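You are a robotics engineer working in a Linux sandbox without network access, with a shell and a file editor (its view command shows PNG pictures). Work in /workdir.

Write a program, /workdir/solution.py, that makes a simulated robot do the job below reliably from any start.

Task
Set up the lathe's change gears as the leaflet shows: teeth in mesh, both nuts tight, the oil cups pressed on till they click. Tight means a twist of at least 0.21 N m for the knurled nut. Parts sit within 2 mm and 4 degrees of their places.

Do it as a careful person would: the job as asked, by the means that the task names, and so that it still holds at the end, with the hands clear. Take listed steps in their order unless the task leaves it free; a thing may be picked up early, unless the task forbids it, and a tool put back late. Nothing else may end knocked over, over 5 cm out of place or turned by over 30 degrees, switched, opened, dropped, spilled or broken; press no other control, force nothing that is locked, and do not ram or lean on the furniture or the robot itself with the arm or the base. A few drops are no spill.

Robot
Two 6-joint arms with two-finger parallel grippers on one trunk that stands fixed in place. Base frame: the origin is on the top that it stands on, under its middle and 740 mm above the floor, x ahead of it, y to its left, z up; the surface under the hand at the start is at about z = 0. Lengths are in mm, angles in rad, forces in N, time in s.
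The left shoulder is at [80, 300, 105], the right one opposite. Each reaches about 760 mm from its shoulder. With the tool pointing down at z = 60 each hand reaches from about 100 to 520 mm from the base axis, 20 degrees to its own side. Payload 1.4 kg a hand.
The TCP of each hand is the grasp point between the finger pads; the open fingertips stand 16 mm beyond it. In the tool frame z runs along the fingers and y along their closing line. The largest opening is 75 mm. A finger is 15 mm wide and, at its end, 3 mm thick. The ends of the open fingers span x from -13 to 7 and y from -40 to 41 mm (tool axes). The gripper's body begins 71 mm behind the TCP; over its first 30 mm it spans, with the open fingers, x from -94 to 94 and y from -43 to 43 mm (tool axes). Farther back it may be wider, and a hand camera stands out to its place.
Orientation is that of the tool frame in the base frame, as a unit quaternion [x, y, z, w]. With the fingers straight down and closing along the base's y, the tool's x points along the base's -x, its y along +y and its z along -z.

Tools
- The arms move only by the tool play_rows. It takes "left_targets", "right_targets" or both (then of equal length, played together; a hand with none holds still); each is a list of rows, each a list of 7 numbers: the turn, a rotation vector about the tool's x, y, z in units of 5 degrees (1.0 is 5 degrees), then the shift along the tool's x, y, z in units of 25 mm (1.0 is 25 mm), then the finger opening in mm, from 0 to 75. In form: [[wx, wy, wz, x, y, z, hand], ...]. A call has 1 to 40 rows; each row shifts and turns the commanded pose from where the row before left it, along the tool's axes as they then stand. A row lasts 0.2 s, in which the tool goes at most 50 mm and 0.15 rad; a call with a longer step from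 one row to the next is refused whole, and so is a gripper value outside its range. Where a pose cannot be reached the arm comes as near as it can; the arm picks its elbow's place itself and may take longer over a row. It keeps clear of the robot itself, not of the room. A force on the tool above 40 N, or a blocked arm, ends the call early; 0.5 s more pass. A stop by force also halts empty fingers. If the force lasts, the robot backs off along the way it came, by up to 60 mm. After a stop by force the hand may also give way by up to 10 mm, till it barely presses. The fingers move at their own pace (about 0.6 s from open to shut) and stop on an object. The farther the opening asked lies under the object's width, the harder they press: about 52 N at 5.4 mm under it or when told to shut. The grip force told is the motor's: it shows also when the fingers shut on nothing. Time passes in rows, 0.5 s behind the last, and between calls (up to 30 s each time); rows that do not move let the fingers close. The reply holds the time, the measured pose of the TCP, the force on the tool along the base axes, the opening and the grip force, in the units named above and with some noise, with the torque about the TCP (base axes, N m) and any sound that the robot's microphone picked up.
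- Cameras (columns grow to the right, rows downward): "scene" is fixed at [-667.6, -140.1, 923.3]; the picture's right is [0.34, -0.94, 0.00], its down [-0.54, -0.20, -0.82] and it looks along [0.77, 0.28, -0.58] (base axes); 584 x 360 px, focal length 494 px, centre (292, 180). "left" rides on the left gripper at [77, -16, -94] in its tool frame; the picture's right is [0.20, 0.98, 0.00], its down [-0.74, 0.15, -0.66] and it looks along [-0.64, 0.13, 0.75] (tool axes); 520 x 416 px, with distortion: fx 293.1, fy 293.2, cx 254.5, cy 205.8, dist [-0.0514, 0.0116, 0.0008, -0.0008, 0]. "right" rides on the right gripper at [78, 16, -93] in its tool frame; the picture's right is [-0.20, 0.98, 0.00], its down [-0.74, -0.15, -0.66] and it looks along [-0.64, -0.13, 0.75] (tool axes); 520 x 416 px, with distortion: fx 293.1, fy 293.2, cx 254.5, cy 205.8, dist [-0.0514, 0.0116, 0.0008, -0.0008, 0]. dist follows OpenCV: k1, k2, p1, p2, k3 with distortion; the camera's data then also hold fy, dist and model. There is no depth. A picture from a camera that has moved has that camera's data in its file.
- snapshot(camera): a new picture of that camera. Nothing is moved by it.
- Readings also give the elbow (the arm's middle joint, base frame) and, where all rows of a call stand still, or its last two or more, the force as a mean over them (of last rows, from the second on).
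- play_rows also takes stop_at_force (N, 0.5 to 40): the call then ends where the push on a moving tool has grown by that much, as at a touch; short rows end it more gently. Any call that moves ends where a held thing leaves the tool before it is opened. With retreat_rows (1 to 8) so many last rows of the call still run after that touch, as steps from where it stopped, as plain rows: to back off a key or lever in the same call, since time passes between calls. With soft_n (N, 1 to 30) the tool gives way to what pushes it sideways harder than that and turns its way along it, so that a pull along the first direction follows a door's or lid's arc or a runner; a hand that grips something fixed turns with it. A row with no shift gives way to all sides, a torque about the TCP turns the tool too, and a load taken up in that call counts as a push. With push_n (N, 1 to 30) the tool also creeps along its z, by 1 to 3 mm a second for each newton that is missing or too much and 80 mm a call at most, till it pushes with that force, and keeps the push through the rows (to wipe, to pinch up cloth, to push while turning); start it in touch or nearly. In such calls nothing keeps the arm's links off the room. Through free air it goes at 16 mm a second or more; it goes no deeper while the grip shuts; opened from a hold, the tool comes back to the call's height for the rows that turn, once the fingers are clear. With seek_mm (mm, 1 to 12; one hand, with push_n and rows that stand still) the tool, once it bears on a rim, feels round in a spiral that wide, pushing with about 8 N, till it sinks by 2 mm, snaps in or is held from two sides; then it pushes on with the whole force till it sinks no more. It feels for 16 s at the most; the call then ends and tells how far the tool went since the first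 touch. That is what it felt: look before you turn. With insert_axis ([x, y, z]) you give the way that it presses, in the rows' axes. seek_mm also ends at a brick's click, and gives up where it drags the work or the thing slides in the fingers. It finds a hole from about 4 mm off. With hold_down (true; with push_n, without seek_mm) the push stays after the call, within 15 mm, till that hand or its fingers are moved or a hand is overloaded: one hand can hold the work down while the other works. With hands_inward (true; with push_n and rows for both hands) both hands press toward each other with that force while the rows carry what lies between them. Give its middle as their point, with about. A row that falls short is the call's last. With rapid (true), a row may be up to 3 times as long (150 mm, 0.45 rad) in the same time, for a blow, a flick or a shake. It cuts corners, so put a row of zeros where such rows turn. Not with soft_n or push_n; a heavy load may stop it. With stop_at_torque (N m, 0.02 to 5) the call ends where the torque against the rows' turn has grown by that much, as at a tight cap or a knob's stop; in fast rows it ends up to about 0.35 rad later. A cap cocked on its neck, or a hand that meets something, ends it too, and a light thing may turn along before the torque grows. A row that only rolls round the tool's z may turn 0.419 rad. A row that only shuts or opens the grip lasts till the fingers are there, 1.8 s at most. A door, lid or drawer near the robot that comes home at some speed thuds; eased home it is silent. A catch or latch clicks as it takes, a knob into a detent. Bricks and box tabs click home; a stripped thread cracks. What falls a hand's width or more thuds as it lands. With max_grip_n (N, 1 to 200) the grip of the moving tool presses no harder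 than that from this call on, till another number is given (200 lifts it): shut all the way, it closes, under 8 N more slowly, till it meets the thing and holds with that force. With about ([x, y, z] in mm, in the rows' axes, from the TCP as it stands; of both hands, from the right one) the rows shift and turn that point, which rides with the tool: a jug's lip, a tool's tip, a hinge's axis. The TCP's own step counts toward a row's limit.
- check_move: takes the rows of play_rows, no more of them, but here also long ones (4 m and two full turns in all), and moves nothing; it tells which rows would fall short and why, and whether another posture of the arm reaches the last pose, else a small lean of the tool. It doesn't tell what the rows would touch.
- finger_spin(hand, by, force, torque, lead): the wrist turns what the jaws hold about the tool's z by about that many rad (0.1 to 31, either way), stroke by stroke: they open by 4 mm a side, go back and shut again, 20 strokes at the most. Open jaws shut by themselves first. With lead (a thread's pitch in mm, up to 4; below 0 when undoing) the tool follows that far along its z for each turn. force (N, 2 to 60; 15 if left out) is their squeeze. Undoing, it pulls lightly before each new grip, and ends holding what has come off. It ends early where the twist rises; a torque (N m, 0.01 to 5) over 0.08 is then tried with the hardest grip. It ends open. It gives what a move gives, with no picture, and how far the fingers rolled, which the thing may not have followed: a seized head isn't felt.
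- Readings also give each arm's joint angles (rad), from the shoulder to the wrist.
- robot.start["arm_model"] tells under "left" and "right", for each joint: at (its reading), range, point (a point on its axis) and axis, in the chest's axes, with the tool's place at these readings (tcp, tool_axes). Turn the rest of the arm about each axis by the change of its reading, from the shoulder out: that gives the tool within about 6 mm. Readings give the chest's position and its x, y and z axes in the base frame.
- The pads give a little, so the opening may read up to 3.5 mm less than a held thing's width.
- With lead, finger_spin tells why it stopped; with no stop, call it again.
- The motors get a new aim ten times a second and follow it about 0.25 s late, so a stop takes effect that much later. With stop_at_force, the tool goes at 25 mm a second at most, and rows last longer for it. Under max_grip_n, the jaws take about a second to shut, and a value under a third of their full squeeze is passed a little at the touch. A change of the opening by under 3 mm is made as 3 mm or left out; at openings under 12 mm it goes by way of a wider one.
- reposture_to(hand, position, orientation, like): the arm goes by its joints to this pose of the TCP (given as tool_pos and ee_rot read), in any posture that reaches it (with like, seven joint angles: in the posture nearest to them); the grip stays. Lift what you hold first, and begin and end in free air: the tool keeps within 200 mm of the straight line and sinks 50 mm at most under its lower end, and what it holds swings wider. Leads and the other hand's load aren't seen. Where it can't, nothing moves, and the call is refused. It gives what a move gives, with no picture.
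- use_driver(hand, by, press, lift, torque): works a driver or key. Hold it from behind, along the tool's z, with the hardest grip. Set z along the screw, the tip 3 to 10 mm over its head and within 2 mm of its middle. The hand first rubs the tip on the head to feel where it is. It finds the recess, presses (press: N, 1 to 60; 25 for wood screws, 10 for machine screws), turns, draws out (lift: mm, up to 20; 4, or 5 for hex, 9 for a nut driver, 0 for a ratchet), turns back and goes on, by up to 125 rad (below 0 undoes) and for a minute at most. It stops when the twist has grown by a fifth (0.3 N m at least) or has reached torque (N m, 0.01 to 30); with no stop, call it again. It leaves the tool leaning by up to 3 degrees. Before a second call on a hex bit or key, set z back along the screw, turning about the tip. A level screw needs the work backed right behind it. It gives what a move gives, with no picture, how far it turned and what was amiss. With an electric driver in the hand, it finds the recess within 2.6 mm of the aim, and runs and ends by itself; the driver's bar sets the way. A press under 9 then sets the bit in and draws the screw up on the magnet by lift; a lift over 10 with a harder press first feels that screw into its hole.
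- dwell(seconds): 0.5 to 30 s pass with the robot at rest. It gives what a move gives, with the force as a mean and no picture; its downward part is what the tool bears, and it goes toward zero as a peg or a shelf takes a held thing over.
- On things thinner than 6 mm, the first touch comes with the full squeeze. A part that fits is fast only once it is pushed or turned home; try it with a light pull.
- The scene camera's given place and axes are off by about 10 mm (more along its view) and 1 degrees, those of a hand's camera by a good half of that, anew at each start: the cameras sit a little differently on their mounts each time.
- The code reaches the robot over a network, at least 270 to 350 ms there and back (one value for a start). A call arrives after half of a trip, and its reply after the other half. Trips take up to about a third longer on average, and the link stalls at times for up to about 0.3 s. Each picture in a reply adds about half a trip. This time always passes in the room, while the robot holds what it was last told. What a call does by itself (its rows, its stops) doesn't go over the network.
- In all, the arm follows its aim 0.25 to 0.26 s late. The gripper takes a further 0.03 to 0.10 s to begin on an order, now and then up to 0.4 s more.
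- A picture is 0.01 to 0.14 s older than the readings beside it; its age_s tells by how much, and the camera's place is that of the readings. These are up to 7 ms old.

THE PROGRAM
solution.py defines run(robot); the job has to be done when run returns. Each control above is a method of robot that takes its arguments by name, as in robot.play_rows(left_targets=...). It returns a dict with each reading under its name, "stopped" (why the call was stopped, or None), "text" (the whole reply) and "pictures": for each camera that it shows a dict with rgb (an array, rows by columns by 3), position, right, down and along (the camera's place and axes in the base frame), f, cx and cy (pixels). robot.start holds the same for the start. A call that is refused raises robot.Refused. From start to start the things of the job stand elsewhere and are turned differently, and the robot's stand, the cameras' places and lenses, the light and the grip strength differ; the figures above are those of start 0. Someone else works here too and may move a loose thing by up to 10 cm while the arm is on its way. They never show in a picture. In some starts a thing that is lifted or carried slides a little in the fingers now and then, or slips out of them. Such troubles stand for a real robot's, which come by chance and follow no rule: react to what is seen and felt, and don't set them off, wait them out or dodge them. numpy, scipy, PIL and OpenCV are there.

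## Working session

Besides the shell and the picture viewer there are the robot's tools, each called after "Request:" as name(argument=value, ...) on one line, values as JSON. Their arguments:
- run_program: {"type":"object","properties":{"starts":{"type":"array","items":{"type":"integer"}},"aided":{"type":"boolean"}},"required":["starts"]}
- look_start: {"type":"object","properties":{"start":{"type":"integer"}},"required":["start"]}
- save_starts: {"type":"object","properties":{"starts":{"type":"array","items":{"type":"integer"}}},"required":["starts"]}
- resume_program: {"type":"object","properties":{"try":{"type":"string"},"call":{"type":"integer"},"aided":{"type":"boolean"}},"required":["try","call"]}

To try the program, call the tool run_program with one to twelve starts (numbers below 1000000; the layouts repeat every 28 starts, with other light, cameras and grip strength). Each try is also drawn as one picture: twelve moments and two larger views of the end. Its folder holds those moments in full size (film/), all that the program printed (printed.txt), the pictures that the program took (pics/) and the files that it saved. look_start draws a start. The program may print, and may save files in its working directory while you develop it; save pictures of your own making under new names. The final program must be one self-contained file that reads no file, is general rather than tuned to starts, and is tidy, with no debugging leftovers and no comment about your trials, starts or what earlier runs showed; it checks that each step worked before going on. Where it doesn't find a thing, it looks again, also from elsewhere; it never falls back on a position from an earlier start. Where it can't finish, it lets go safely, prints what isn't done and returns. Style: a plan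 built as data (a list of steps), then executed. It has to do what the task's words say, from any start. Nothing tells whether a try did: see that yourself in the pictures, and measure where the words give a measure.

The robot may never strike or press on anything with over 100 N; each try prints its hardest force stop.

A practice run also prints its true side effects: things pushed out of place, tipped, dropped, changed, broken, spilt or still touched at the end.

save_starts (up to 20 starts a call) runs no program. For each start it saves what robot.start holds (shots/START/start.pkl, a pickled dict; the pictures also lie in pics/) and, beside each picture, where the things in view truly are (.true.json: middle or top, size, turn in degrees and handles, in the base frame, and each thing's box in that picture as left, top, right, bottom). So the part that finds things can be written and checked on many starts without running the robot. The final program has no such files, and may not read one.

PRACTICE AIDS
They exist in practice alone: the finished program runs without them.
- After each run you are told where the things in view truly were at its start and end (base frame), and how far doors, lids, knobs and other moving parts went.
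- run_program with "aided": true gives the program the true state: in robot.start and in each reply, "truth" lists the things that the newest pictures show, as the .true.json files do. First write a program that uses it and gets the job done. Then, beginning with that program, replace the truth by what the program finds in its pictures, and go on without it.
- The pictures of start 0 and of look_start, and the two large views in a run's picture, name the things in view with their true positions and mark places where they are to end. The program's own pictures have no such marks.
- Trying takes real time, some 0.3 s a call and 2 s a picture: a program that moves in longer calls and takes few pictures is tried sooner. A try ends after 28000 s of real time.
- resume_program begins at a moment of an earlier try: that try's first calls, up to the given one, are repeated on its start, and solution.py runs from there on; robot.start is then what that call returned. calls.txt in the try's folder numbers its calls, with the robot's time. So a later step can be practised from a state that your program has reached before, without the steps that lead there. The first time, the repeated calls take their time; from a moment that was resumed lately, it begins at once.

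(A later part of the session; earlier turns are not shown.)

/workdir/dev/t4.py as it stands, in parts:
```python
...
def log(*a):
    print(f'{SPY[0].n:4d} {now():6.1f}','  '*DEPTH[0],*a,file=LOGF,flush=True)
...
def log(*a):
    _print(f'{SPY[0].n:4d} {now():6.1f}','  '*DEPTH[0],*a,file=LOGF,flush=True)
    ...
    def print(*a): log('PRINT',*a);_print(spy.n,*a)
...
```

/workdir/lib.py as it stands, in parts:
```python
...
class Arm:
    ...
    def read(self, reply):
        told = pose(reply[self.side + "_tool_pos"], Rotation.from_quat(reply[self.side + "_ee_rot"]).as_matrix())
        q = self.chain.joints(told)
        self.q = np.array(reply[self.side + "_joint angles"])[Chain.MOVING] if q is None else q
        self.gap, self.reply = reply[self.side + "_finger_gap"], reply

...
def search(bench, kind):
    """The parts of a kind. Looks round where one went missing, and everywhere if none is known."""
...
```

Request:
run_program(starts=[310,313,314,315,318,319,320,325,327,329,330,331])

```text
start 310: the program ran to its end; ended at 1317 s after 607 calls; force stops 0; side effects: none; picture: runs/056_start310/film.png
truly, at the start (base frame, mm): gear plate middle [367.0, 154.0, 53.0], turned -134.0 degrees; flanged bushing middle [471.0, 516.0, 26.0], turned -13.0 degrees; flanged bushing middle [480.0, 260.0, 26.0], turned 147.0 degrees; flanged bushing middle [569.0, 478.0, 26.0], turned 61.0 degrees; small steel gear middle [296.0, 256.0, 12.0], turned 48.0 degrees; large iron gear middle [240.0, -159.0, 14.0], turned -139.0 degrees; small brass gear middle [615.0, 286.0, 12.0], turned -64.0 degrees; large fiber gear middle [321.0, 390.0, 12.0], turned 47.0 degrees; spacer middle [107.0, -43.0, 12.0], turned -177.0 degrees; spacer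 middle [363.0, -128.0, 12.0], turned 144.0 degrees; tie bar middle [479.0, 115.0, 19.0], turned -135.0 degrees; thick washer middle [391.0, 26.0, 17.0], turned -135.0 degrees; thick washer middle [351.0, -14.0, 17.0], turned -138.0 degrees; knurled nut middle [180.0, 155.0, 7.0], turned 137.0 degrees; knurled nut middle [264.0, 34.0, 7.0], turned -81.0 degrees; oil cup middle [369.0, 562.0, 9.0], turned -34.0 degrees
truly, at the end (base frame, mm): gear plate middle [367.0, 154.0, 53.0], turned -134.0 degrees; small steel gear middle [417.0, 204.0, 33.0], turned 28.0 degrees; large iron gear middle [373.0, 159.0, 35.0], turned -45.0 degrees; small brass gear middle [373.0, 159.0, 57.0], turned -39.0 degrees; large fiber gear middle [328.0, 115.0, 57.0], turned -1.0 degrees; spacer middle [417.0, 205.0, 57.0], turned 171.0 degrees; tie bar middle [372.0, 159.0, 74.0], turned -134.0 degrees; thick washer middle [416.0, 204.0, 80.0], turned -75.0 degrees; thick washer middle [328.0, 114.0, 80.0], turned -74.0 degrees; knurled nut middle [328.0, 114.0, 89.0], turned 75.0 degrees; knurled nut middle [416.0, 204.0, 89.0], turned -109.0 degrees; oil cup middle [328.0, 114.0, 106.0], turned -112.0 degrees; oil cup middle [372.0, 159.0, 92.0], turned 85.0 degrees; oil cup middle [416.0, 204.0, 106.0], turned -172.0 degrees; gear grease tin middle [269.0, -410.0, 43.0], turned -135.0 degrees
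81 Trouble with the bushing: the bushing slid in the fingers.
447 Trouble with the knurled nut: stopped in row 5 (left hand): the held thing left the tool; the commanded pose is now the measured one.
607 All done.

start 313: the program ran to its end; ended at 1236 s after 572 calls; force stops 0; side effects: none; picture: runs/056_start313/film.png
truly, at the start (base frame, mm): gear plate middle [386.0, 190.0, 53.0], turned -135.0 degrees; flanged bushing middle [206.0, 315.0, 26.0], turned 100.0 degrees; flanged bushing middle [588.0, 424.0, 26.0], turned -87.0 degrees; flanged bushing middle [595.0, 560.0, 26.0], turned -12.0 degrees; small steel gear middle [431.0, 474.0, 12.0], turned -123.0 degrees; large iron gear middle [246.0, 59.0, 14.0], turned -136.0 degrees; small brass gear middle [493.0, 316.0, 12.0], turned 63.0 degrees; large fiber gear middle [692.0, 304.0, 12.0], turned -5.0 degrees; spacer middle [213.0, 136.0, 12.0], turned -109.0 degrees; spacer middle [159.0, -86.0, 12.0], turned 164.0 degrees; tie bar middle [479.0, 115.0, 19.0], turned -135.0 degrees; thick washer middle [394.0, 22.0, 17.0], turned -137.0 degrees; knurled nut middle [291.0, -67.0, 7.0], turned -144.0 degrees; knurled nut middle [184.0, 1.0, 7.0], turned 84.0 degrees; oil cup middle [313.0, 334.0, 9.0], turned 16.0 degrees; oil cup middle [442.0, 364.0, 9.0], turned -172.0 degrees
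truly, at the end (base frame, mm): gear plate middle [386.0, 190.0, 53.0], turned -135.0 degrees; small steel gear middle [436.0, 239.0, 33.0], turned 148.0 degrees; large iron gear middle [391.0, 195.0, 35.0], turned -69.0 degrees; small brass gear middle [391.0, 195.0, 57.0], turned 116.0 degrees; large fiber gear middle [347.0, 150.0, 57.0], turned -32.0 degrees; spacer middle [347.0, 151.0, 33.0], turned -88.0 degrees; spacer middle [436.0, 240.0, 57.0], turned 178.0 degrees; tie bar middle [391.0, 195.0, 74.0], turned -135.0 degrees; thick washer middle [435.0, 240.0, 80.0], turned -90.0 degrees; thick washer middle [346.0, 151.0, 80.0], turned -80.0 degrees; knurled nut middle [436.0, 240.0, 89.0], turned -55.0 degrees; knurled nut middle [346.0, 151.0, 89.0], turned 169.0 degrees; oil cup middle [346.0, 151.0, 106.0], turned -18.0 degrees; oil cup middle [436.0, 240.0, 106.0], turned 168.0 degrees; oil cup middle [391.0, 195.0, 92.0], turned -177.0 degrees; gear grease tin middle [269.0, -410.0, 43.0], turned -135.0 degrees
47 Trouble with the bushing: the fingers missed the bushing.
572 All done.

start 314: the program ran to its end; ended at 1291 s after 615 calls; force stops 0; side effects: none; picture: runs/056_start314/film.png
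truly, at the start (base frame, mm): gear plate middle [382.0, 163.0, 53.0], turned -135.0 degrees; flanged bushing middle [378.0, 461.0, 26.0], turned 114.0 degrees; flanged bushing middle [575.0, 222.0, 26.0], turned 57.0 degrees; flanged bushing middle [306.0, 329.0, 26.0], turned 168.0 degrees; small steel gear middle [495.0, 313.0, 12.0], turned -120.0 degrees; large iron gear middle [124.0, 168.0, 14.0], turned -109.0 degrees; small brass gear middle [528.0, 487.0, 12.0], turned -83.0 degrees; large fiber gear middle [710.0, 297.0, 12.0], turned 104.0 degrees; spacer middle [377.0, -210.0, 12.0], turned -51.0 degrees; tie bar middle [477.0, 115.0, 19.0], turned -135.0 degrees; thick washer middle [391.0, 26.0, 17.0], turned -135.0 degrees; thick washer middle [351.0, -14.0, 17.0], turned -135.0 degrees; knurled nut middle [179.0, -39.0, 7.0], turned -151.0 degrees; knurled nut middle [240.0, 37.0, 7.0], turned 49.0 degrees; oil cup middle [429.0, 373.0, 9.0], turned -162.0 degrees; oil cup middle [450.0, 416.0, 9.0], turned -123.0 degrees
truly, at the end (base frame, mm): gear plate middle [382.0, 163.0, 53.0], turned -135.0 degrees; small steel gear middle [432.0, 214.0, 33.0], turned -145.0 degrees; large iron gear middle [388.0, 169.0, 35.0], turned -94.0 degrees; small brass gear middle [388.0, 169.0, 57.0], turned -90.0 degrees; large fiber gear middle [343.0, 124.0, 57.0], turned 77.0 degrees; spacer middle [432.0, 214.0, 57.0], turned 68.0 degrees; tie bar middle [387.0, 169.0, 74.0], turned -135.0 degrees; thick washer middle [343.0, 124.0, 80.0], turned -76.0 degrees; thick washer middle [432.0, 213.0, 80.0], turned -69.0 degrees; knurled nut middle [343.0, 124.0, 89.0], turned -85.0 degrees; knurled nut middle [432.0, 213.0, 89.0], turned 121.0 degrees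; oil cup middle [343.0, 124.0, 106.0], turned 103.0 degrees; oil cup middle [388.0, 169.0, 92.0], turned -179.0 degrees; oil cup middle [432.0, 213.0, 106.0], turned -9.0 degrees; gear grease tin middle [269.0, -410.0, 43.0], turned -135.0 degrees; leaflet middle [567.0, -32.0, 133.0], turned -135.0 degrees
230 Trouble with the brass gear: the fingers missed the brass gear.
242 Trouble with the brass gear: the fingers missed the brass gear.
259 Trouble with the brass gear: the brass gear slid in the fingers.
615 All done.

start 315: the program ran to its end; ended at 1289 s after 575 calls; force stops 0; side effects: none; picture: runs/056_start315/film.png
truly, at the start (base frame, mm): gear plate middle [380.0, 175.0, 53.0], turned -135.0 degrees; flanged bushing middle [388.0, 478.0, 26.0], turned -149.0 degrees; small steel gear middle [346.0, 357.0, 12.0], turned 86.0 degrees; large iron gear middle [128.0, 44.0, 14.0], turned 44.0 degrees; small brass gear middle [535.0, 296.0, 12.0], turned -126.0 degrees; large fiber gear middle [642.0, 258.0, 12.0], turned 159.0 degrees; spacer middle [178.0, -114.0, 12.0], turned -144.0 degrees; spacer middle [224.0, -141.0, 12.0], turned -103.0 degrees; tie bar middle [479.0, 121.0, 19.0], turned -139.0 degrees; thick washer middle [390.0, 30.0, 17.0], turned -135.0 degrees; thick washer middle [351.0, -14.0, 17.0], turned -135.0 degrees; knurled nut middle [236.0, 34.0, 7.0], turned 173.0 degrees; oil cup middle [325.0, 256.0, 9.0], turned 0.0 degrees; oil cup middle [265.0, -30.0, 9.0], turned -138.0 degrees; oil cup middle [225.0, 96.0, 9.0], turned -147.0 degrees; gear grease tin middle [269.0, -410.0, 43.0], turned -135.0 degrees
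truly, at the end (base frame, mm): gear plate middle [380.0, 175.0, 53.0], turned -135.0 degrees; small steel gear middle [431.0, 225.0, 33.0], turned 62.0 degrees; large iron gear middle [386.0, 180.0, 35.0], turned 103.0 degrees; small brass gear middle [386.0, 181.0, 57.0], turned 100.0 degrees; large fiber gear middle [342.0, 135.0, 57.0], turned 137.0 degrees; spacer middle [430.0, 224.0, 57.0], turned -20.0 degrees; tie bar middle [386.0, 180.0, 74.0], turned -135.0 degrees; thick washer middle [342.0, 135.0, 80.0], turned -73.0 degrees; thick washer middle [431.0, 224.0, 80.0], turned -84.0 degrees; knurled nut middle [430.0, 225.0, 89.0], turned -98.0 degrees; knurled nut middle [341.0, 136.0, 89.0], turned -136.0 degrees; oil cup middle [386.0, 180.0, 92.0], turned -11.0 degrees; oil cup middle [341.0, 136.0, 106.0], turned -110.0 degrees; oil cup middle [430.0, 225.0, 106.0], turned -108.0 degrees; gear grease tin middle [269.0, -410.0, 43.0], turned -135.0 degrees; leaflet middle [566.0, -79.0, 133.0], turned -132.0 degrees
305 Trouble with the tie bar: the tie bar sticks 20 mm above its seat.
575 All done.

start 318: the program ran to its end; ended at 1432 s after 692 calls; force stops 0; side effects: none; picture: runs/056_start318/film.png
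truly, at the start (base frame, mm): gear plate middle [347.0, 134.0, 53.0], turned -133.0 degrees; flanged bushing middle [475.0, 508.0, 26.0], turned 169.0 degrees; flanged bushing middle [655.0, 272.0, 26.0], turned -1.0 degrees; flanged bushing middle [274.0, 344.0, 26.0], turned 85.0 degrees; small steel gear middle [551.0, 467.0, 12.0], turned -34.0 degrees; large iron gear middle [188.0, 218.0, 14.0], turned -28.0 degrees; small brass gear middle [377.0, 468.0, 12.0], turned 69.0 degrees; large fiber gear middle [481.0, 327.0, 12.0], turned 78.0 degrees; spacer middle [254.0, -201.0, 12.0], turned -47.0 degrees; spacer middle [244.0, -28.0, 12.0], turned 142.0 degrees; tie bar middle [441.0, 82.0, 19.0], turned -137.0 degrees; thick washer middle [315.0, -49.0, 17.0], turned -135.0 degrees; knurled nut middle [42.0, -77.0, 7.0], turned 131.0 degrees; knurled nut middle [188.0, -54.0, 7.0], turned 47.0 degrees; oil cup middle [190.0, 84.0, 9.0], turned -161.0 degrees; oil cup middle [145.0, 134.0, 9.0], turned 60.0 degrees
truly, at the end (base frame, mm): gear plate middle [347.0, 134.0, 53.0], turned -133.0 degrees; small steel gear middle [396.0, 185.0, 33.0], turned -40.0 degrees; large iron gear middle [352.0, 140.0, 35.0], turned -74.0 degrees; small brass gear middle [352.0, 140.0, 57.0], turned -80.0 degrees; large fiber gear middle [309.0, 93.0, 57.0], turned 34.0 degrees; spacer middle [396.0, 185.0, 57.0], turned 60.0 degrees; tie bar middle [352.0, 140.0, 74.0], turned -134.0 degrees; thick washer middle [309.0, 94.0, 80.0], turned -167.0 degrees; thick washer middle [395.0, 185.0, 80.0], turned -67.0 degrees; knurled nut middle [309.0, 94.0, 89.0], turned 110.0 degrees; knurled nut middle [396.0, 185.0, 89.0], turned 127.0 degrees; oil cup middle [396.0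, 185.0, 106.0], turned -121.0 degrees; oil cup middle [309.0, 94.0, 106.0], turned 118.0 degrees; oil cup middle [352.0, 140.0, 92.0], turned -161.0 degrees; gear grease tin middle [233.0, -445.0, 43.0], turned -135.0 degrees; leaflet middle [550.0, -90.0, 133.0], turned -132.0 degrees
692 All done.

start 319: the program ran to its end; ended at 1199 s after 561 calls; force stops 0; side effects: none; picture: runs/056_start319/film.png
truly, at the start (base frame, mm): gear plate middle [287.0, 195.0, 53.0], turned -135.0 degrees; flanged bushing middle [269.0, 354.0, 26.0], turned -16.0 degrees; flanged bushing middle [547.0, 262.0, 26.0], turned 89.0 degrees; flanged bushing middle [429.0, 361.0, 26.0], turned 45.0 degrees; small steel gear middle [234.0, 441.0, 12.0], turned -172.0 degrees; large iron gear middle [148.0, 78.0, 14.0], turned -132.0 degrees; small brass gear middle [347.0, 514.0, 12.0], turned 43.0 degrees; large fiber gear middle [596.0, 352.0, 12.0], turned -126.0 degrees; spacer middle [284.0, -142.0, 12.0], turned -71.0 degrees; tie bar middle [409.0, 115.0, 19.0], turned -135.0 degrees; thick washer middle [280.0, -14.0, 17.0], turned -135.0 degrees; knurled nut middle [129.0, -47.0, 7.0], turned 2.0 degrees; knurled nut middle [217.0, 34.0, 7.0], turned -39.0 degrees; oil cup middle [173.0, 301.0, 9.0], turned 111.0 degrees; oil cup middle [91.0, 154.0, 9.0], turned -113.0 degrees; oil cup middle [469.0, 309.0, 9.0], turned -65.0 degrees
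truly, at the end (base frame, mm): gear plate middle [287.0, 194.0, 53.0], turned -135.0 degrees; small steel gear middle [337.0, 245.0, 33.0], turned 171.0 degrees; large iron gear middle [292.0, 200.0, 35.0], turned -105.0 degrees; small brass gear middle [292.0, 200.0, 57.0], turned -111.0 degrees; large fiber gear middle [248.0, 154.0, 57.0], turned -165.0 degrees; spacer middle [337.0, 245.0, 57.0], turned 167.0 degrees; tie bar middle [292.0, 200.0, 74.0], turned -135.0 degrees; thick washer middle [336.0, 245.0, 79.0], turned -67.0 degrees; thick washer middle [248.0, 155.0, 80.0], turned -82.0 degrees; knurled nut middle [248.0, 155.0, 89.0], turned -11.0 degrees; knurled nut middle [336.0, 245.0, 88.0], turned -75.0 degrees; oil cup middle [292.0, 200.0, 92.0], turned 35.0 degrees; oil cup middle [336.0, 245.0, 106.0], turned -80.0 degrees; oil cup middle [248.0, 155.0, 106.0], turned -105.0 degrees; gear grease tin middle [198.0, -410.0, 43.0], turned -135.0 degrees; leaflet middle [544.0, 13.0, 133.0], turned -131.0 degrees
561 All done.

start 320: the program ran to its end; ended at 1267 s after 586 calls; force stops 0; side effects: none; picture: runs/056_start320/film.png
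truly, at the start (base frame, mm): gear plate middle [362.0, 197.0, 53.0], turned -130.0 degrees; flanged bushing middle [626.0, 405.0, 26.0], turned 41.0 degrees; flanged bushing middle [506.0, 414.0, 26.0], turned -85.0 degrees; flanged bushing middle [177.0, 315.0, 26.0], turned 76.0 degrees; small steel gear middle [463.0, 504.0, 12.0], turned 140.0 degrees; large iron gear middle [220.0, 64.0, 14.0], turned 138.0 degrees; small brass gear middle [543.0, 283.0, 12.0], turned 168.0 degrees; large fiber gear middle [704.0, 286.0, 12.0], turned 82.0 degrees; spacer middle [231.0, -75.0, 12.0], turned 117.0 degrees; spacer middle [243.0, 306.0, 12.0], turned 168.0 degrees; tie bar middle [479.0, 115.0, 19.0], turned -135.0 degrees; thick washer middle [391.0, 26.0, 17.0], turned -135.0 degrees; thick washer middle [351.0, -14.0, 17.0], turned -135.0 degrees; knurled nut middle [147.0, -134.0, 7.0], turned 39.0 degrees; knurled nut middle [309.0, 324.0, 7.0], turned -127.0 degrees; oil cup middle [401.0, 372.0, 9.0], turned -86.0 degrees
truly, at the end (base frame, mm): gear plate middle [362.0, 197.0, 53.0], turned -131.0 degrees; small steel gear middle [408.0, 251.0, 33.0], turned 86.0 degrees; large iron gear middle [367.0, 203.0, 35.0], turned -161.0 degrees; small brass gear middle [367.0, 203.0, 57.0], turned -156.0 degrees; large fiber gear middle [326.0, 155.0, 57.0], turned 60.0 degrees; spacer middle [408.0, 251.0, 57.0], turned 149.0 degrees; tie bar middle [367.0, 203.0, 74.0], turned -131.0 degrees; thick washer middle [325.0, 156.0, 80.0], turned -74.0 degrees; thick washer middle [407.0, 251.0, 80.0], turned -64.0 degrees; knurled nut middle [408.0, 251.0, 89.0], turned 50.0 degrees; knurled nut middle [326.0, 155.0, 89.0], turned 148.0 degrees; oil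 cup middle [367.0, 203.0, 92.0], turned -140.0 degrees; oil cup middle [326.0, 155.0, 106.0], turned -127.0 degrees; oil cup middle [408.0, 251.0, 106.0], turned 127.0 degrees; gear grease tin middle [269.0, -410.0, 43.0], turned -135.0 degrees
127 Trouble with the steel gear: stopped in row 7 (left hand): the held thing left the tool; the commanded pose is now the measured one.
586 All done.

start 325: the program ran to its end; ended at 1273 s after 578 calls; force stops 0; side effects: none; picture: runs/056_start325/film.png
truly, at the start (base frame, mm): gear plate middle [239.0, 104.0, 53.0], turned -135.0 degrees; flanged bushing middle [298.0, 281.0, 26.0], turned 160.0 degrees; flanged bushing middle [195.0, 243.0, 26.0], turned 42.0 degrees; flanged bushing middle [567.0, 181.0, 26.0], turned -99.0 degrees; small steel gear middle [311.0, 409.0, 12.0], turned -85.0 degrees; large iron gear middle [-89.0, -109.0, 14.0], turned -91.0 degrees; small brass gear middle [507.0, 348.0, 12.0], turned -141.0 degrees; large fiber gear middle [418.0, 227.0, 12.0], turned -19.0 degrees; spacer middle [112.0, -104.0, 12.0], turned 78.0 degrees; spacer middle [56.0, 60.0, 12.0], turned -29.0 degrees; tie bar middle [337.0, 39.0, 19.0], turned -130.0 degrees; thick washer middle [210.0, -91.0, 17.0], turned -137.0 degrees; knurled nut middle [139.0, -7.0, 7.0], turned 159.0 degrees; knurled nut middle [96.0, 102.0, 7.0], turned 168.0 degrees; oil cup middle [17.0, 171.0, 9.0], turned 105.0 degrees; oil cup middle [446.0, 100.0, 9.0], turned 59.0 degrees
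truly, at the end (base frame, mm): gear plate middle [239.0, 104.0, 53.0], turned -135.0 degrees; small steel gear middle [289.0, 154.0, 33.0], turned 145.0 degrees; large iron gear middle [245.0, 109.0, 35.0], turned 92.0 degrees; small brass gear middle [245.0, 109.0, 57.0], turned -83.0 degrees; large fiber gear middle [199.0, 65.0, 57.0], turned -66.0 degrees; spacer middle [289.0, 154.0, 57.0], turned 14.0 degrees; tie bar middle [244.0, 109.0, 74.0], turned -135.0 degrees; thick washer middle [199.0, 65.0, 80.0], turned 157.0 degrees; thick washer middle [289.0, 154.0, 80.0], turned -70.0 degrees; knurled nut middle [289.0, 154.0, 89.0], turned -108.0 degrees; knurled nut middle [199.0, 65.0, 89.0], turned 180.0 degrees; oil cup middle [199.0, 65.0, 106.0], turned 139.0 degrees; oil cup middle [244.0, 109.0, 92.0], turned 40.0 degrees; oil cup middle [289.0, 154.0, 106.0], turned 13.0 degrees; leaflet middle [474.0, -106.0, 133.0], turned -139.0 degrees
578 All done.

start 327: the program ran to its end; ended at 1208 s after 573 calls; force stops 0; side effects: none; picture: runs/056_start327/film.png
truly, at the start (base frame, mm): gear plate middle [388.0, 163.0, 53.0], turned -136.0 degrees; flanged bushing middle [489.0, 507.0, 26.0], turned -73.0 degrees; flanged bushing middle [513.0, 403.0, 26.0], turned 10.0 degrees; flanged bushing middle [260.0, 186.0, 26.0], turned -173.0 degrees; small steel gear middle [685.0, 363.0, 12.0], turned 112.0 degrees; large iron gear middle [293.0, -164.0, 14.0], turned -159.0 degrees; small brass gear middle [485.0, 340.0, 12.0], turned -62.0 degrees; large fiber gear middle [575.0, 304.0, 12.0], turned -44.0 degrees; spacer middle [105.0, -43.0, 12.0], turned 39.0 degrees; spacer middle [178.0, 85.0, 12.0], turned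 86.0 degrees; tie bar middle [480.0, 118.0, 19.0], turned -134.0 degrees; thick washer middle [391.0, 26.0, 17.0], turned -135.0 degrees; thick washer middle [351.0, -14.0, 17.0], turned -135.0 degrees; knurled nut middle [196.0, 293.0, 7.0], turned -1.0 degrees; knurled nut middle [213.0, -18.0, 7.0], turned -52.0 degrees; oil cup middle [240.0, 242.0, 9.0], turned 40.0 degrees
truly, at the end (base frame, mm): gear plate middle [388.0, 163.0, 53.0], turned -137.0 degrees; small steel gear middle [439.0, 211.0, 33.0], turned 109.0 degrees; large iron gear middle [393.0, 168.0, 35.0], turned -130.0 degrees; small brass gear middle [393.0, 168.0, 57.0], turned -131.0 degrees; large fiber gear middle [347.0, 124.0, 57.0], turned -76.0 degrees; spacer middle [439.0, 211.0, 57.0], turned 126.0 degrees; tie bar middle [393.0, 168.0, 74.0], turned -137.0 degrees; thick washer middle [347.0, 125.0, 80.0], turned -75.0 degrees; thick washer middle [438.0, 212.0, 80.0], turned -68.0 degrees; knurled nut middle [347.0, 124.0, 89.0], turned -32.0 degrees; knurled nut middle [439.0, 211.0, 89.0], turned 40.0 degrees; oil cup middle [439.0, 211.0, 106.0], turned 28.0 degrees; oil cup middle [393.0, 168.0, 92.0], turned -135.0 degrees; oil cup middle [347.0, 124.0, 106.0], turned -63.0 degrees; gear grease tin middle [269.0, -410.0, 43.0], turned -135.0 degrees
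573 All done.

start 329: the program ran to its end; ended at 1336 s after 632 calls; force stops 0; side effects: none; picture: runs/056_start329/film.png
truly, at the start (base frame, mm): gear plate middle [374.0, 163.0, 53.0], turned -140.0 degrees; flanged bushing middle [298.0, 419.0, 26.0], turned 47.0 degrees; flanged bushing middle [554.0, 220.0, 26.0], turned 143.0 degrees; flanged bushing middle [593.0, 247.0, 26.0], turned 126.0 degrees; small steel gear middle [591.0, 427.0, 12.0], turned 119.0 degrees; large iron gear middle [205.0, -113.0, 14.0], turned -23.0 degrees; small brass gear middle [438.0, 525.0, 12.0], turned -153.0 degrees; large fiber gear middle [725.0, 309.0, 12.0], turned -47.0 degrees; spacer middle [324.0, 274.0, 12.0], turned -104.0 degrees; spacer middle [317.0, -58.0, 12.0], turned -65.0 degrees; tie bar middle [479.0, 115.0, 19.0], turned -135.0 degrees; thick washer middle [391.0, 26.0, 17.0], turned -135.0 degrees; thick washer middle [351.0, -14.0, 17.0], turned -135.0 degrees; knurled nut middle [225.0, 16.0, 7.0], turned 46.0 degrees; knurled nut middle [210.0, 179.0, 7.0], turned 80.0 degrees; oil cup middle [479.0, 413.0, 9.0], turned 15.0 degrees
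truly, at the end (base frame, mm): gear plate middle [375.0, 163.0, 53.0], turned -141.0 degrees; small steel gear middle [429.0, 208.0, 33.0], turned 65.0 degrees; large iron gear middle [381.0, 168.0, 35.0], turned 38.0 degrees; small brass gear middle [380.0, 168.0, 57.0], turned -137.0 degrees; large fiber gear middle [332.0, 128.0, 57.0], turned -79.0 degrees; spacer middle [430.0, 208.0, 57.0], turned -135.0 degrees; tie bar middle [381.0, 168.0, 74.0], turned -141.0 degrees; thick washer middle [429.0, 208.0, 80.0], turned -93.0 degrees; thick washer middle [332.0, 128.0, 80.0], turned -87.0 degrees; knurled nut middle [332.0, 128.0, 89.0], turned 22.0 degrees; knurled nut middle [429.0, 208.0, 89.0], turned -67.0 degrees; oil cup middle [332.0, 128.0, 106.0], turned -8.0 degrees; oil cup middle [429.0, 208.0, 106.0], turned -14.0 degrees; oil cup middle [381.0, 168.0, 92.0], turned 105.0 degrees; gear grease tin middle [269.0, -410.0, 43.0], turned -135.0 degrees
632 All done.

start 330: the program ran to its end; ended at 1351 s after 620 calls; force stops 0; side effects: none; picture: runs/056_start330/film.png
truly, at the start (base frame, mm): gear plate middle [380.0, 208.0, 53.0], turned -118.0 degrees; flanged bushing middle [484.0, 535.0, 26.0], turned -35.0 degrees; flanged bushing middle [528.0, 372.0, 26.0], turned -6.0 degrees; flanged bushing middle [315.0, 501.0, 26.0], turned 177.0 degrees; small steel gear middle [700.0, 348.0, 12.0], turned -44.0 degrees; large iron gear middle [291.0, -165.0, 14.0], turned 69.0 degrees; small brass gear middle [637.0, 442.0, 12.0], turned 127.0 degrees; large fiber gear middle [598.0, 319.0, 12.0], turned -136.0 degrees; spacer middle [262.0, -45.0, 12.0], turned 54.0 degrees; spacer middle [95.0, -136.0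, 12.0], turned -85.0 degrees; tie bar middle [479.0, 115.0, 19.0], turned -135.0 degrees; thick washer middle [393.0, 21.0, 17.0], turned -127.0 degrees; thick washer middle [348.0, -12.0, 17.0], turned -128.0 degrees; knurled nut middle [192.0, 299.0, 7.0], turned -45.0 degrees; knurled nut middle [165.0, 112.0, 7.0], turned -158.0 degrees; oil cup middle [516.0, 479.0, 9.0], turned -18.0 degrees
truly, at the end (base frame, mm): gear plate middle [381.0, 208.0, 53.0], turned -118.0 degrees; small steel gear middle [414.0, 270.0, 33.0], turned -111.0 degrees; large iron gear middle [385.0, 214.0, 35.0], turned 172.0 degrees; small brass gear middle [385.0, 214.0, 57.0], turned 177.0 degrees; large fiber gear middle [354.0, 159.0, 57.0], turned -163.0 degrees; spacer middle [414.0, 270.0, 57.0], turned -62.0 degrees; tie bar middle [384.0, 215.0, 74.0], turned -118.0 degrees; thick washer middle [354.0, 159.0, 80.0], turned -46.0 degrees; thick washer middle [414.0, 270.0, 80.0], turned -52.0 degrees; knurled nut middle [414.0, 270.0, 89.0], turned 12.0 degrees; knurled nut middle [355.0, 159.0, 89.0], turned 169.0 degrees; oil cup middle [384.0, 215.0, 92.0], turned -54.0 degrees; oil cup middle [355.0, 159.0, 106.0], turned -86.0 degrees; oil cup middle [414.0, 270.0, 106.0], turned 126.0 degrees; gear grease tin middle [269.0, -410.0, 43.0], turned -135.0 degrees
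620 All done.

start 331: the program ran to its end; ended at 1342 s after 615 calls; force stops 0; side effects: none; picture: runs/056_start331/film.png
truly, at the start (base frame, mm): gear plate middle [355.0, 168.0, 53.0], turned -138.0 degrees; flanged bushing middle [266.0, 212.0, 26.0], turned -137.0 degrees; flanged bushing middle [562.0, 242.0, 26.0], turned 73.0 degrees; flanged bushing middle [452.0, 368.0, 26.0], turned 150.0 degrees; small steel gear middle [714.0, 338.0, 12.0], turned 41.0 degrees; large iron gear middle [147.0, 78.0, 14.0], turned 150.0 degrees; small brass gear middle [604.0, 317.0, 12.0], turned 109.0 degrees; large fiber gear middle [408.0, 505.0, 12.0], turned -40.0 degrees; spacer middle [109.0, -119.0, 12.0], turned 88.0 degrees; spacer middle [340.0, -119.0, 12.0], turned -72.0 degrees; tie bar middle [479.0, 115.0, 19.0], turned -135.0 degrees; thick washer middle [390.0, 27.0, 17.0], turned -130.0 degrees; thick washer middle [347.0, -11.0, 17.0], turned -140.0 degrees; knurled nut middle [474.0, 311.0, 7.0], turned 148.0 degrees; knurled nut middle [251.0, -123.0, 7.0], turned 89.0 degrees; oil cup middle [253.0, 286.0, 9.0], turned 70.0 degrees
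truly, at the end (base frame, mm): gear plate middle [356.0, 168.0, 53.0], turned -138.0 degrees; small steel gear middle [408.0, 215.0, 33.0], turned 79.0 degrees; large iron gear middle [361.0, 173.0, 35.0], turned 177.0 degrees; small brass gear middle [361.0, 173.0, 57.0], turned -6.0 degrees; large fiber gear middle [315.0, 130.0, 57.0], turned -105.0 degrees; spacer middle [408.0, 215.0, 57.0], turned -153.0 degrees; spacer middle [315.0, 130.0, 33.0], turned -50.0 degrees; tie bar middle [361.0, 173.0, 74.0], turned -138.0 degrees; thick washer middle [408.0, 216.0, 80.0], turned -71.0 degrees; thick washer middle [314.0, 131.0, 80.0], turned -75.0 degrees; knurled nut middle [408.0, 215.0, 89.0], turned 174.0 degrees; knurled nut middle [315.0, 130.0, 89.0], turned 163.0 degrees; oil cup middle [361.0, 173.0, 92.0], turned 34.0 degrees; oil cup middle [315.0, 130.0, 106.0], turned -52.0 degrees; oil cup middle [408.0, 215.0, 106.0], turned 18.0 degrees; gear grease tin middle [269.0, -410.0, 43.0], turned -135.0 degrees
303 Trouble with the tie bar: the tie bar sticks 10 mm above its seat.
615 All done.
```

View /workdir/runs/056_start319/film.png

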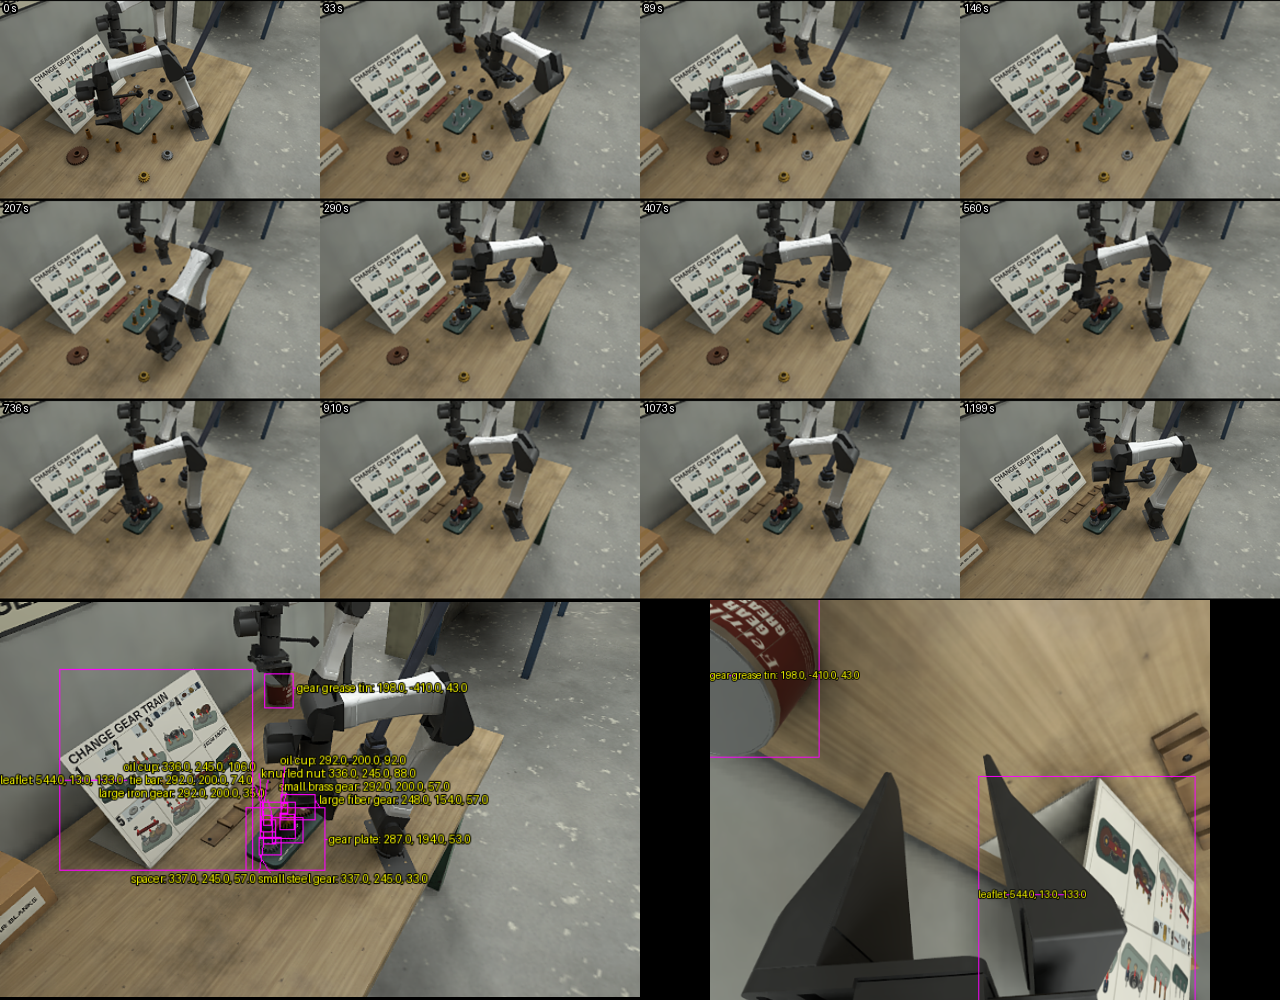

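```bash
cd /workdir; cat lg.sh; W=170 ./lg.sh 056_start314 222 262 a | head -90
```

```text
#!/bin/bash
# lg.sh run from to [all]
if [ -z "$4" ]; then F='  \. \|travel ->\|  lift\|search\|fit gear plate\|review ->'; else F='XXXX'; fi
awk -v a=$2 -v b=$3 '$1>=a && $1<=b' runs/$1/log.txt | grep -v "$F" | sed -E 's/^ *([0-9]+) +[0-9.]+ +/\1 /; s/ +/ /g; s/\[ /[/g' | cut -c1-${W:-140}
222 . 16 {'then_open': None} l [518.9 487. 62.1] h-0.00 t-0.21 gap 54.3 F[7.7 3.3 1.5] tz 0.01 
222 travel -> True
223 look 43
223 fit gear plate q 0.00 n 0 [380.6 162.4 -0. ] lean 0.1
223 fit brass gear q 0.71 n 104 [529.4 485.7 1.7] lean 0.2
223 review -> bras(531,486)1.5
223 fit brass gear q 0.72 n 104 [528.5 485.3 2.8] lean 0.3
223 measure_part -> True [528.4 485.1 0.1] 
223 approach -> left tilt 0.22 spare 24 
223 take_hold 
224 . 6 l [529. 483.4 32.5] h0.01 t-0.23 gap 54.3 F[7.4 2.8 0.9] tz -0.01 
225 . 2 l [524.8 483.8 31.6] h0.01 t-0.21 gap 54.3 F[-1.8 -0.5 -0.8] tz -0.01 
226 . 2 l [531.6 485.1 40.8] h0.01 t-0.24 gap 54.3 F[-2.8 -1.3 -0.3] tz -0.06 
227 . 3 l [521.7 482.8 23. ] h0.01 t-0.19 gap 54.3 F[0.8 0.4 1.8] tz -0.02 
228 . 3 l [529.1 484.4 37.3] h0.01 t-0.23 gap 54.3 F[-2.2 -0.2 -2.1] tz -0.01 
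229 . 3 l [525.6 483.8 27.8] h0.01 t-0.21 gap 54.3 F[-1.5 -0.5 0.3] tz 0.00 
229 settle -> [-1.2 -0.7 -3.9]
230 . 0 {'then_open': 0, 'max_grip_n': 200} l [525.5 483.9 28.1] h0.01 t-0.21 gap 42.9 F[-4.5 -3.1 0.3] tz -0.05 
230 take_hold FAILS the fingers missed the brass gear
230 fetch FAILS the fingers missed the brass gear
230 PRINT Trouble with the brass gear: the fingers missed the brass gear.
230 let_go 
231 . 1 {'then_open': 56.9} l [525.5 483.2 27.5] h0.01 t-0.21 gap 57.0 F[5. 1.8 1.7] tz -0.03 
231 lift 
232 . 5 l [526.1 483.8 60. ] h0.01 t-0.21 gap 57.0 F[-7.8 -3.5 -2.3] tz -0.06 
232 fetch 
232 approach 
232 search 
233 . 5 {'then_open': 54} l [523.1 479.7 60.4] h0.31 t-0.21 gap 54.0 F[6.1 2.5 -0.3] tz -0.04 
233 travel -> True
234 look 44
234 fit gear plate q 0.00 n 0 [380.6 162.4 -0. ] lean 0.1
234 fit brass gear q 0.74 n 104 [529.3 485.4 1.1] lean 0.2
234 fit brass gear q 0.42 n 85 [530.1 486.2 24.5] lean 179.8
234 review -> bras(530,486)1.5
234 fit brass gear q 0.71 n 104 [529. 485. 1.5] lean 0.2
234 measure_part -> True [528.9 485. 0. ] 
234 approach -> left tilt 0.22 spare 24 
234 take_hold 
235 . 5 l [524.7 482.7 27.1] h0.30 t-0.20 gap 54.0 F[4.1 1.3 -0.7] tz 0.01 
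236 . 2 l [532. 485.3 37. ] h0.30 t-0.24 gap 54.0 F[0.1 0.1 -1.5] tz -0.02 
237 . 3 l [522.8 480.6 24.7] h0.30 t-0.19 gap 54.0 F[0.1 0. 1.3] tz 0.00 
238 . 3 l [536.2 487.4 45.9] h0.30 t-0.26 gap 54.0 F[-6. -2.2 -1.4] tz -0.01 
239 . 4 l [520.3 480. 18.8] h0.30 t-0.18 gap 54.0 F[-3.4 -0.5 0.6] tz -0.02 
240 . 4 l [528.7 484.4 35.6] h0.30 t-0.23 gap 54.0 F[0. 0.1 -2.3] tz 0.00 
240 settle -> [1.1 0.5 3.9]
241 . 3 l [526.8 482.7 20.6] h0.30 t-0.20 gap 54.0 F[-6.3 -2.3 0. ] tz 0.00 
242 . 0 {'then_open': 0, 'max_grip_n': 200} l [527.1 482.9 20.8] h0.30 t-0.20 gap 43.7 F[2.4 0.3 1.6] tz 0.03 
242 take_hold FAILS the fingers missed the brass gear
242 fetch FAILS the fingers missed the brass gear
242 PRINT Trouble with the brass gear: the fingers missed the brass gear.
242 let_go 
243 . 1 {'then_open': 57.7} l [527.1 482.3 21.4] h0.30 t-0.20 gap 57.8 F[-2.5 -1.3 -1.6] tz -0.01 
243 lift 
244 . 5 l [528.4 482.8 55.7] h0.30 t-0.20 gap 57.8 F[-8.1 -3.2 -1.3] tz -0.03 
244 fetch 
244 approach 
244 search 
245 . 9 {'then_open': 54} l [518.3 482.8 64.5] h-0.30 t-0.20 gap 53.6 F[1. -0.2 -2. ] tz 0.10 
245 travel -> True
246 look 45
246 fit gear plate q 0.00 n 0 [380.6 162.4 -0. ] lean 0.1
246 fit brass gear q 0.75 n 104 [528.9 484.7 0.8] lean 0.0
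246 fit brass gear q 0.44 n 85 [530.1 484.8 24.3] lean 179.9
246 review -> fibe(714,294)1.5 bras(530,485)1.5
246 fit brass gear q 0.73 n 104 [528.7 484.6 1.1] lean 0.1
246 measure_part -> True [528.8 484.6 0. ] 
246 approach -> left tilt 0.22 spare 24 
246 take_hold 
247 . 6 l [528.3 484.7 34.1] h-0.30 t-0.22 gap 53.6 F[5.9 3.4 0.3] tz 0.00 
248 . 2 l [526.3 484.5 28.9] h-0.30 t-0.22 gap 53.6 F[8. 4.5 0.3] tz -0.07 
249 . 2 l [528.2 484.8 33. ] h-0.30 t-0.22 gap 53.6 F[-3.5 -0.4 -2.5] tz -0.03 
249 settle -> [1.1 0.3 1.4]
250 . 0 {'then_open': 0, 'max_grip_n': 200} l [528.3 484.5 33.1] h-0.30 t-0.22 gap 28.5 F[-2. -0.3 0.7] tz -0.06 
250 take_hold -> in_hand [6.7 -0.1 32.4] tilt 0.222 side 0.003
250 lift 
251 . 3 l [525.7 483.8 59.8] h-0.30 t-0.22 gap 28.5 F[-4.2 -1.2 -0.2] tz -0.01 
251 line_up 
252 . 20 {'then_open': None} l [385.7 167.3 149.8] h-0.00 t-0.22 gap 28.1 F[5.4 -1.8 1.5] tz -0.06 
252 travel -> True
253 look 46
253 fit brass gear q 0.53 n 79 [385.4 167.1 116. ] lean 0.6
253 fit brass gear q 0.80 n 79 [388.3 166.6 112. ] lean 0.7
253 measure_held -> 5.2 in_hand [5.7 0.4 37.5] tilt 0.229 side 0.001 
253 set_down 
254 . 14 {'then_open': None} l [356. 319.2 56.2] h-0.00 t-0.23 gap 28.1 F[-0.4 -1.6 1.7] tz 0.01 
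254 travel -> True
255 look 47
255 fit gear plate q 0.71 n 105 [380.8 163.7 -0.7] lean 0.2
255 review -> oil (448,417)1.5
```

```bash
cd /workdir && cat > exp/t_settle.py <<'E'
import re,sys,glob,numpy as np
for d in sorted(sum((glob.glob(f'/workdir/runs/{r}_start*') for r in sys.argv[1:]),[])):
    L=open(d+'/log.txt').read().splitlines();out=[];n=0;cnt=[]
    for i,l in enumerate(L):
        if 'settle ->' in l:
            n+=1;miss=np.array(re.search(r'\[(.*)\]',l).group(1).split(),float);P=[];j=i-1
            while len(P)<5 and re.search(r'  \. [2-4] ',L[j]) and '{' not in L[j]:
                m=re.search(r' ([lr]) \[([^\]]*)\]',L[j]);P.append(np.array(m.group(2).split(),float));side=m.group(1);j-=1
            cnt.append(len(P))
            if len(P)>=3:
                P=np.array(P);goal=P[0]-miss;dev=np.linalg.norm(P-goal,axis=1)
                if dev[:-1].max()>6: out.append(f"{l.split()[0]}:r{np.hypot(goal[0]-80,goal[1]-(300 if side=='l' else -300)):.0f},{dev[:-1].max():.0f}/{dev[0]:.0f}")
    print(d[-8:],n,f'{np.mean(cnt):.1f}',' '.join(out))
E
python exp/t_settle.py 056 054; cat exp/lag3.py | head -40
```

```text
start280 62 1.2 484:r524,9/5
start281 73 1.3 357:r501,9/9
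start283 68 0.8 
start284 66 1.0 
start288 63 1.1 
start289 64 0.9 
start293 63 0.8 
start294 70 1.0 581:r544,7/1
start295 74 1.0 
start296 66 1.1 64:r469,8/3
start298 65 0.9 476:r478,10/7
start300 19 1.8 
start310 69 0.9 
start313 66 1.1 
start314 70 1.3 229:r483,10/4 240:r484,17/4
start315 66 0.9 
start318 67 1.2 
start319 65 1.0 45:r465,7/4
start320 65 1.2 281:r620,9/3
start325 66 1.2 
start327 68 1.1 534:r542,6/1
start329 72 1.2 
start330 70 1.3 
start331 71 1.1 
import sys;sys.path.insert(0,'/workdir')
from lib import *
import pickle
np.set_printoptions(suppress=True,precision=1,linewidth=200)
class R: pass
run,a,b=sys.argv[1],int(sys.argv[2]),int(sys.argv[3])
r=R();r.start=pickle.load(open(f"/workdir/shots/{int(run.split('start')[1])%28}/start.pkl",'rb'))
arm=Arm(r,'left',Belief());C=pickle.load(open(f'/workdir/runs/{run}/calls.pkl','rb'))
cmd=arm.chain.forward(arm.q);q0=arm.q
for n,(name,k,rep) in enumerate(C,1):
    if name=='play_rows' and 'left_targets' in k:
        for row in k['left_targets']: cmd=twisted(cmd,np.r_[np.array(row[:3])*np.radians(5),np.array(row[3:6])*25])
        arm.read(rep);c=arm.chain.joints(cmd)
        if a<=n<=b: print(n,'dq',(arm.q-q0)[1:4]*1000,'lag',None if c is None else (c-arm.q)[1:4]*1000,'D',arm.dead_band(arm.q)[1:4]*1000,'margin %.2f'%arm.chain.margin(arm.q),'cart',(cmd-arm.chain.forward(arm.q))[:3,3])
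        q0=arm.q
```

```bash
cd /workdir && W=150 ./lg.sh 056_start315 272 306 | head -50; echo ------; W=150 ./lg.sh 056_start331 278 304 | head -50
```

```text
272 line_up 
274 look 50
274 fit tie bar q 0.78 n 116 [380.6 182. 115.4] lean 0.8
274 fit tie bar q 0.78 n 116 [380.6 182. 115.4] lean 0.8
274 measure_held -> 0.5 in_hand [2.2 -0. 18.4] tilt 0.226 side 0.001 
276 settle -> [-0.1 0.5 -0.5]
276 line_up -> None h 109.7 xy [-0.3 -0.5] lean 0.4 yaw 3.14 push 0.0
276 lower 
277 descend -> [102.7 0. 2.5] h 100.6 xy [0.5 0. ] lean 0.3 yaw 3.14 push 0.0
278 descend -> [89.1 0. 5. ] h 91.8 xy [-1.3 0.3] lean 0.5 yaw -3.14 push 0.0
278 lower -> None h 91.8 xy [-1.3 0.3] lean 0.5 yaw -3.14 push 0.0
287 lower 
288 descend -> [74.5 0. 5. ] h 89.7 xy [0.1 -0.2] lean 1.0 yaw 3.14 push 0.0
289 stir -> [1.3] {'push': 3} h 90.7 xy [0.2 -0.1] lean 0.1 yaw 3.14 push 3
290 descend -> [75.5 2.6 5. ] h 89.5 xy [-0.7 -0.6] lean 1.0 yaw 3.14 push 2.5729344703110426
291 stir -> [1.7] {'push': 3} h 90.3 xy [0.5 -0.2] lean 0.1 yaw 3.13 push 3
292 descend -> [76. 4.9 5. ] h 89.5 xy [-0.8 -0.7] lean 1.1 yaw 3.14 push 4.947078336419073
293 stir -> [2.] {'push': 3} h 90.3 xy [0.5 0. ] lean 0.2 yaw 3.14 push 3
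294 descend -> [76.7 7.3 5. ] h 89.5 xy [-0.7 -0.3] lean 1.0 yaw 3.14 push 7.251914465382034
295 stir -> [2.3] {'push': 3} h 90.2 xy [0.8 0.2] lean 0.1 yaw 3.13 push 3
296 descend -> [77.3 9.4 5. ] h 89.3 xy [-0.9 -0.7] lean 1.2 yaw 3.14 push 9.436881324298955
297 stir -> [2.7] {'push': 3} h 90.0 xy [-0.2 0.1] lean 0.2 yaw 3.14 push 3
298 descend -> [77.4 10. 5. ] h 89.5 xy [-0.1 -0.1] lean 0.8 yaw 3.14 push 10.0
298 lower FAILS the tie bar sticks 20 mm above its seat
299 set_down 
301 look 51
301 fit tie bar q 0.00 n 0 [377.5 410.2 0. ] lean 0.0
301 fit tie bar q 0.78 n 116 [358.8 400.1 17.2] lean 1.0
301 fit tie bar q 0.78 n 116 [358.8 400.1 17.2] lean 1.0
301 measure_held -> 0.3 in_hand [1.8 0. 18.3] tilt 0.236 side -0.000 
302 settle -> [-0.1 0.3 -2.9]
303 let_go 
305 set_down -> [359.4 400.2 0. ] 
305 PRINT Trouble with the tie bar: the tie bar sticks 20 mm above its seat.
305 let_go 
------
281 settle -> [-0.1 -0.2 -0.4]
281 line_up -> None h 109.8 xy [0.2 0.1] lean 0.1 yaw 3.14 push 0.0
281 lower 
282 descend -> [102.8 0. 2.5] h 100.4 xy [0.4 -0.6] lean 0.2 yaw 3.14 push 0.0
283 descend -> [89.1 0. 5. ] h 90.4 xy [0. 0.2] lean 0.1 yaw 3.14 push 0.0
283 lower -> None h 90.4 xy [0. 0.2] lean 0.1 yaw 3.14 push 0.0
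284 lower 
285 descend -> [70.3 0. 5. ] h 80.6 xy [0.4 -0.9] lean 0.3 yaw -3.14 push 0.0
286 descend -> [67. 1.7 5. ] h 80.4 xy [0.5 -0.8] lean 0.7 yaw -3.14 push 1.7472952271351243
287 stir -> [1.3] {'push': 3} h 81.2 xy [1.3 -0.8] lean 0.2 yaw -3.14 push 3
288 descend -> [67. 4. 5.] h 80.1 xy [0.4 -1. ] lean 0.6 yaw -3.14 push 4.032592182408276
289 stir -> [1.7] {'push': 3} h 81.0 xy [1.8 -0.5] lean 0.2 yaw 3.14 push 3
290 descend -> [67.1 6.3 5. ] h 80.3 xy [0.2 -1. ] lean 0.7 yaw -3.14 push 6.2665080867412675
291 stir -> [2.] {'push': 3} h 80.8 xy [1.3 -0.9] lean 0.2 yaw -3.14 push 3
292 descend -> [67.7 8.5 5. ] h 79.9 xy [0.8 -0.8] lean 0.6 yaw -3.14 push 8.511509444180405
293 stir -> [2.3] {'push': 3} h 80.7 xy [1.6 -0.7] lean 0.2 yaw 3.14 push 3
294 descend -> [68. 10. 5.] h 79.9 xy [0.4 -1.2] lean 0.6 yaw -3.14 push 10.0
295 stir -> [2.7] {'push': 3} h 80.5 xy [1.8 -0.5] lean 0.4 yaw 3.14 push 3
296 descend -> [67.9 10. 5. ] h 79.6 xy [0.1 -1.3] lean 0.5 yaw -3.14 push 10.0
296 lower FAILS the tie bar sticks 10 mm above its seat
297 set_down 
299 look 49
299 fit tie bar q 0.73 n 11 [203.1 -35.3 -0.3] lean 0.1
299 fit tie bar q 0.29 n 116 [181.4 2.2 17.7] lean 0.4
299 fit tie bar q 0.39 n 115 [180.3 3.7 23.1] lean 0.9
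299 measure_held -> None in_hand [1.4 -0.2 16.4] tilt 0.224 side -0.001 
300 settle -> [0. 0.7 1.9]
301 let_go 
303 set_down -> [181.1 0.5 0. ] 
303 PRINT Trouble with the tie bar: the tie bar sticks 10 mm above its seat.
303 let_go 
```

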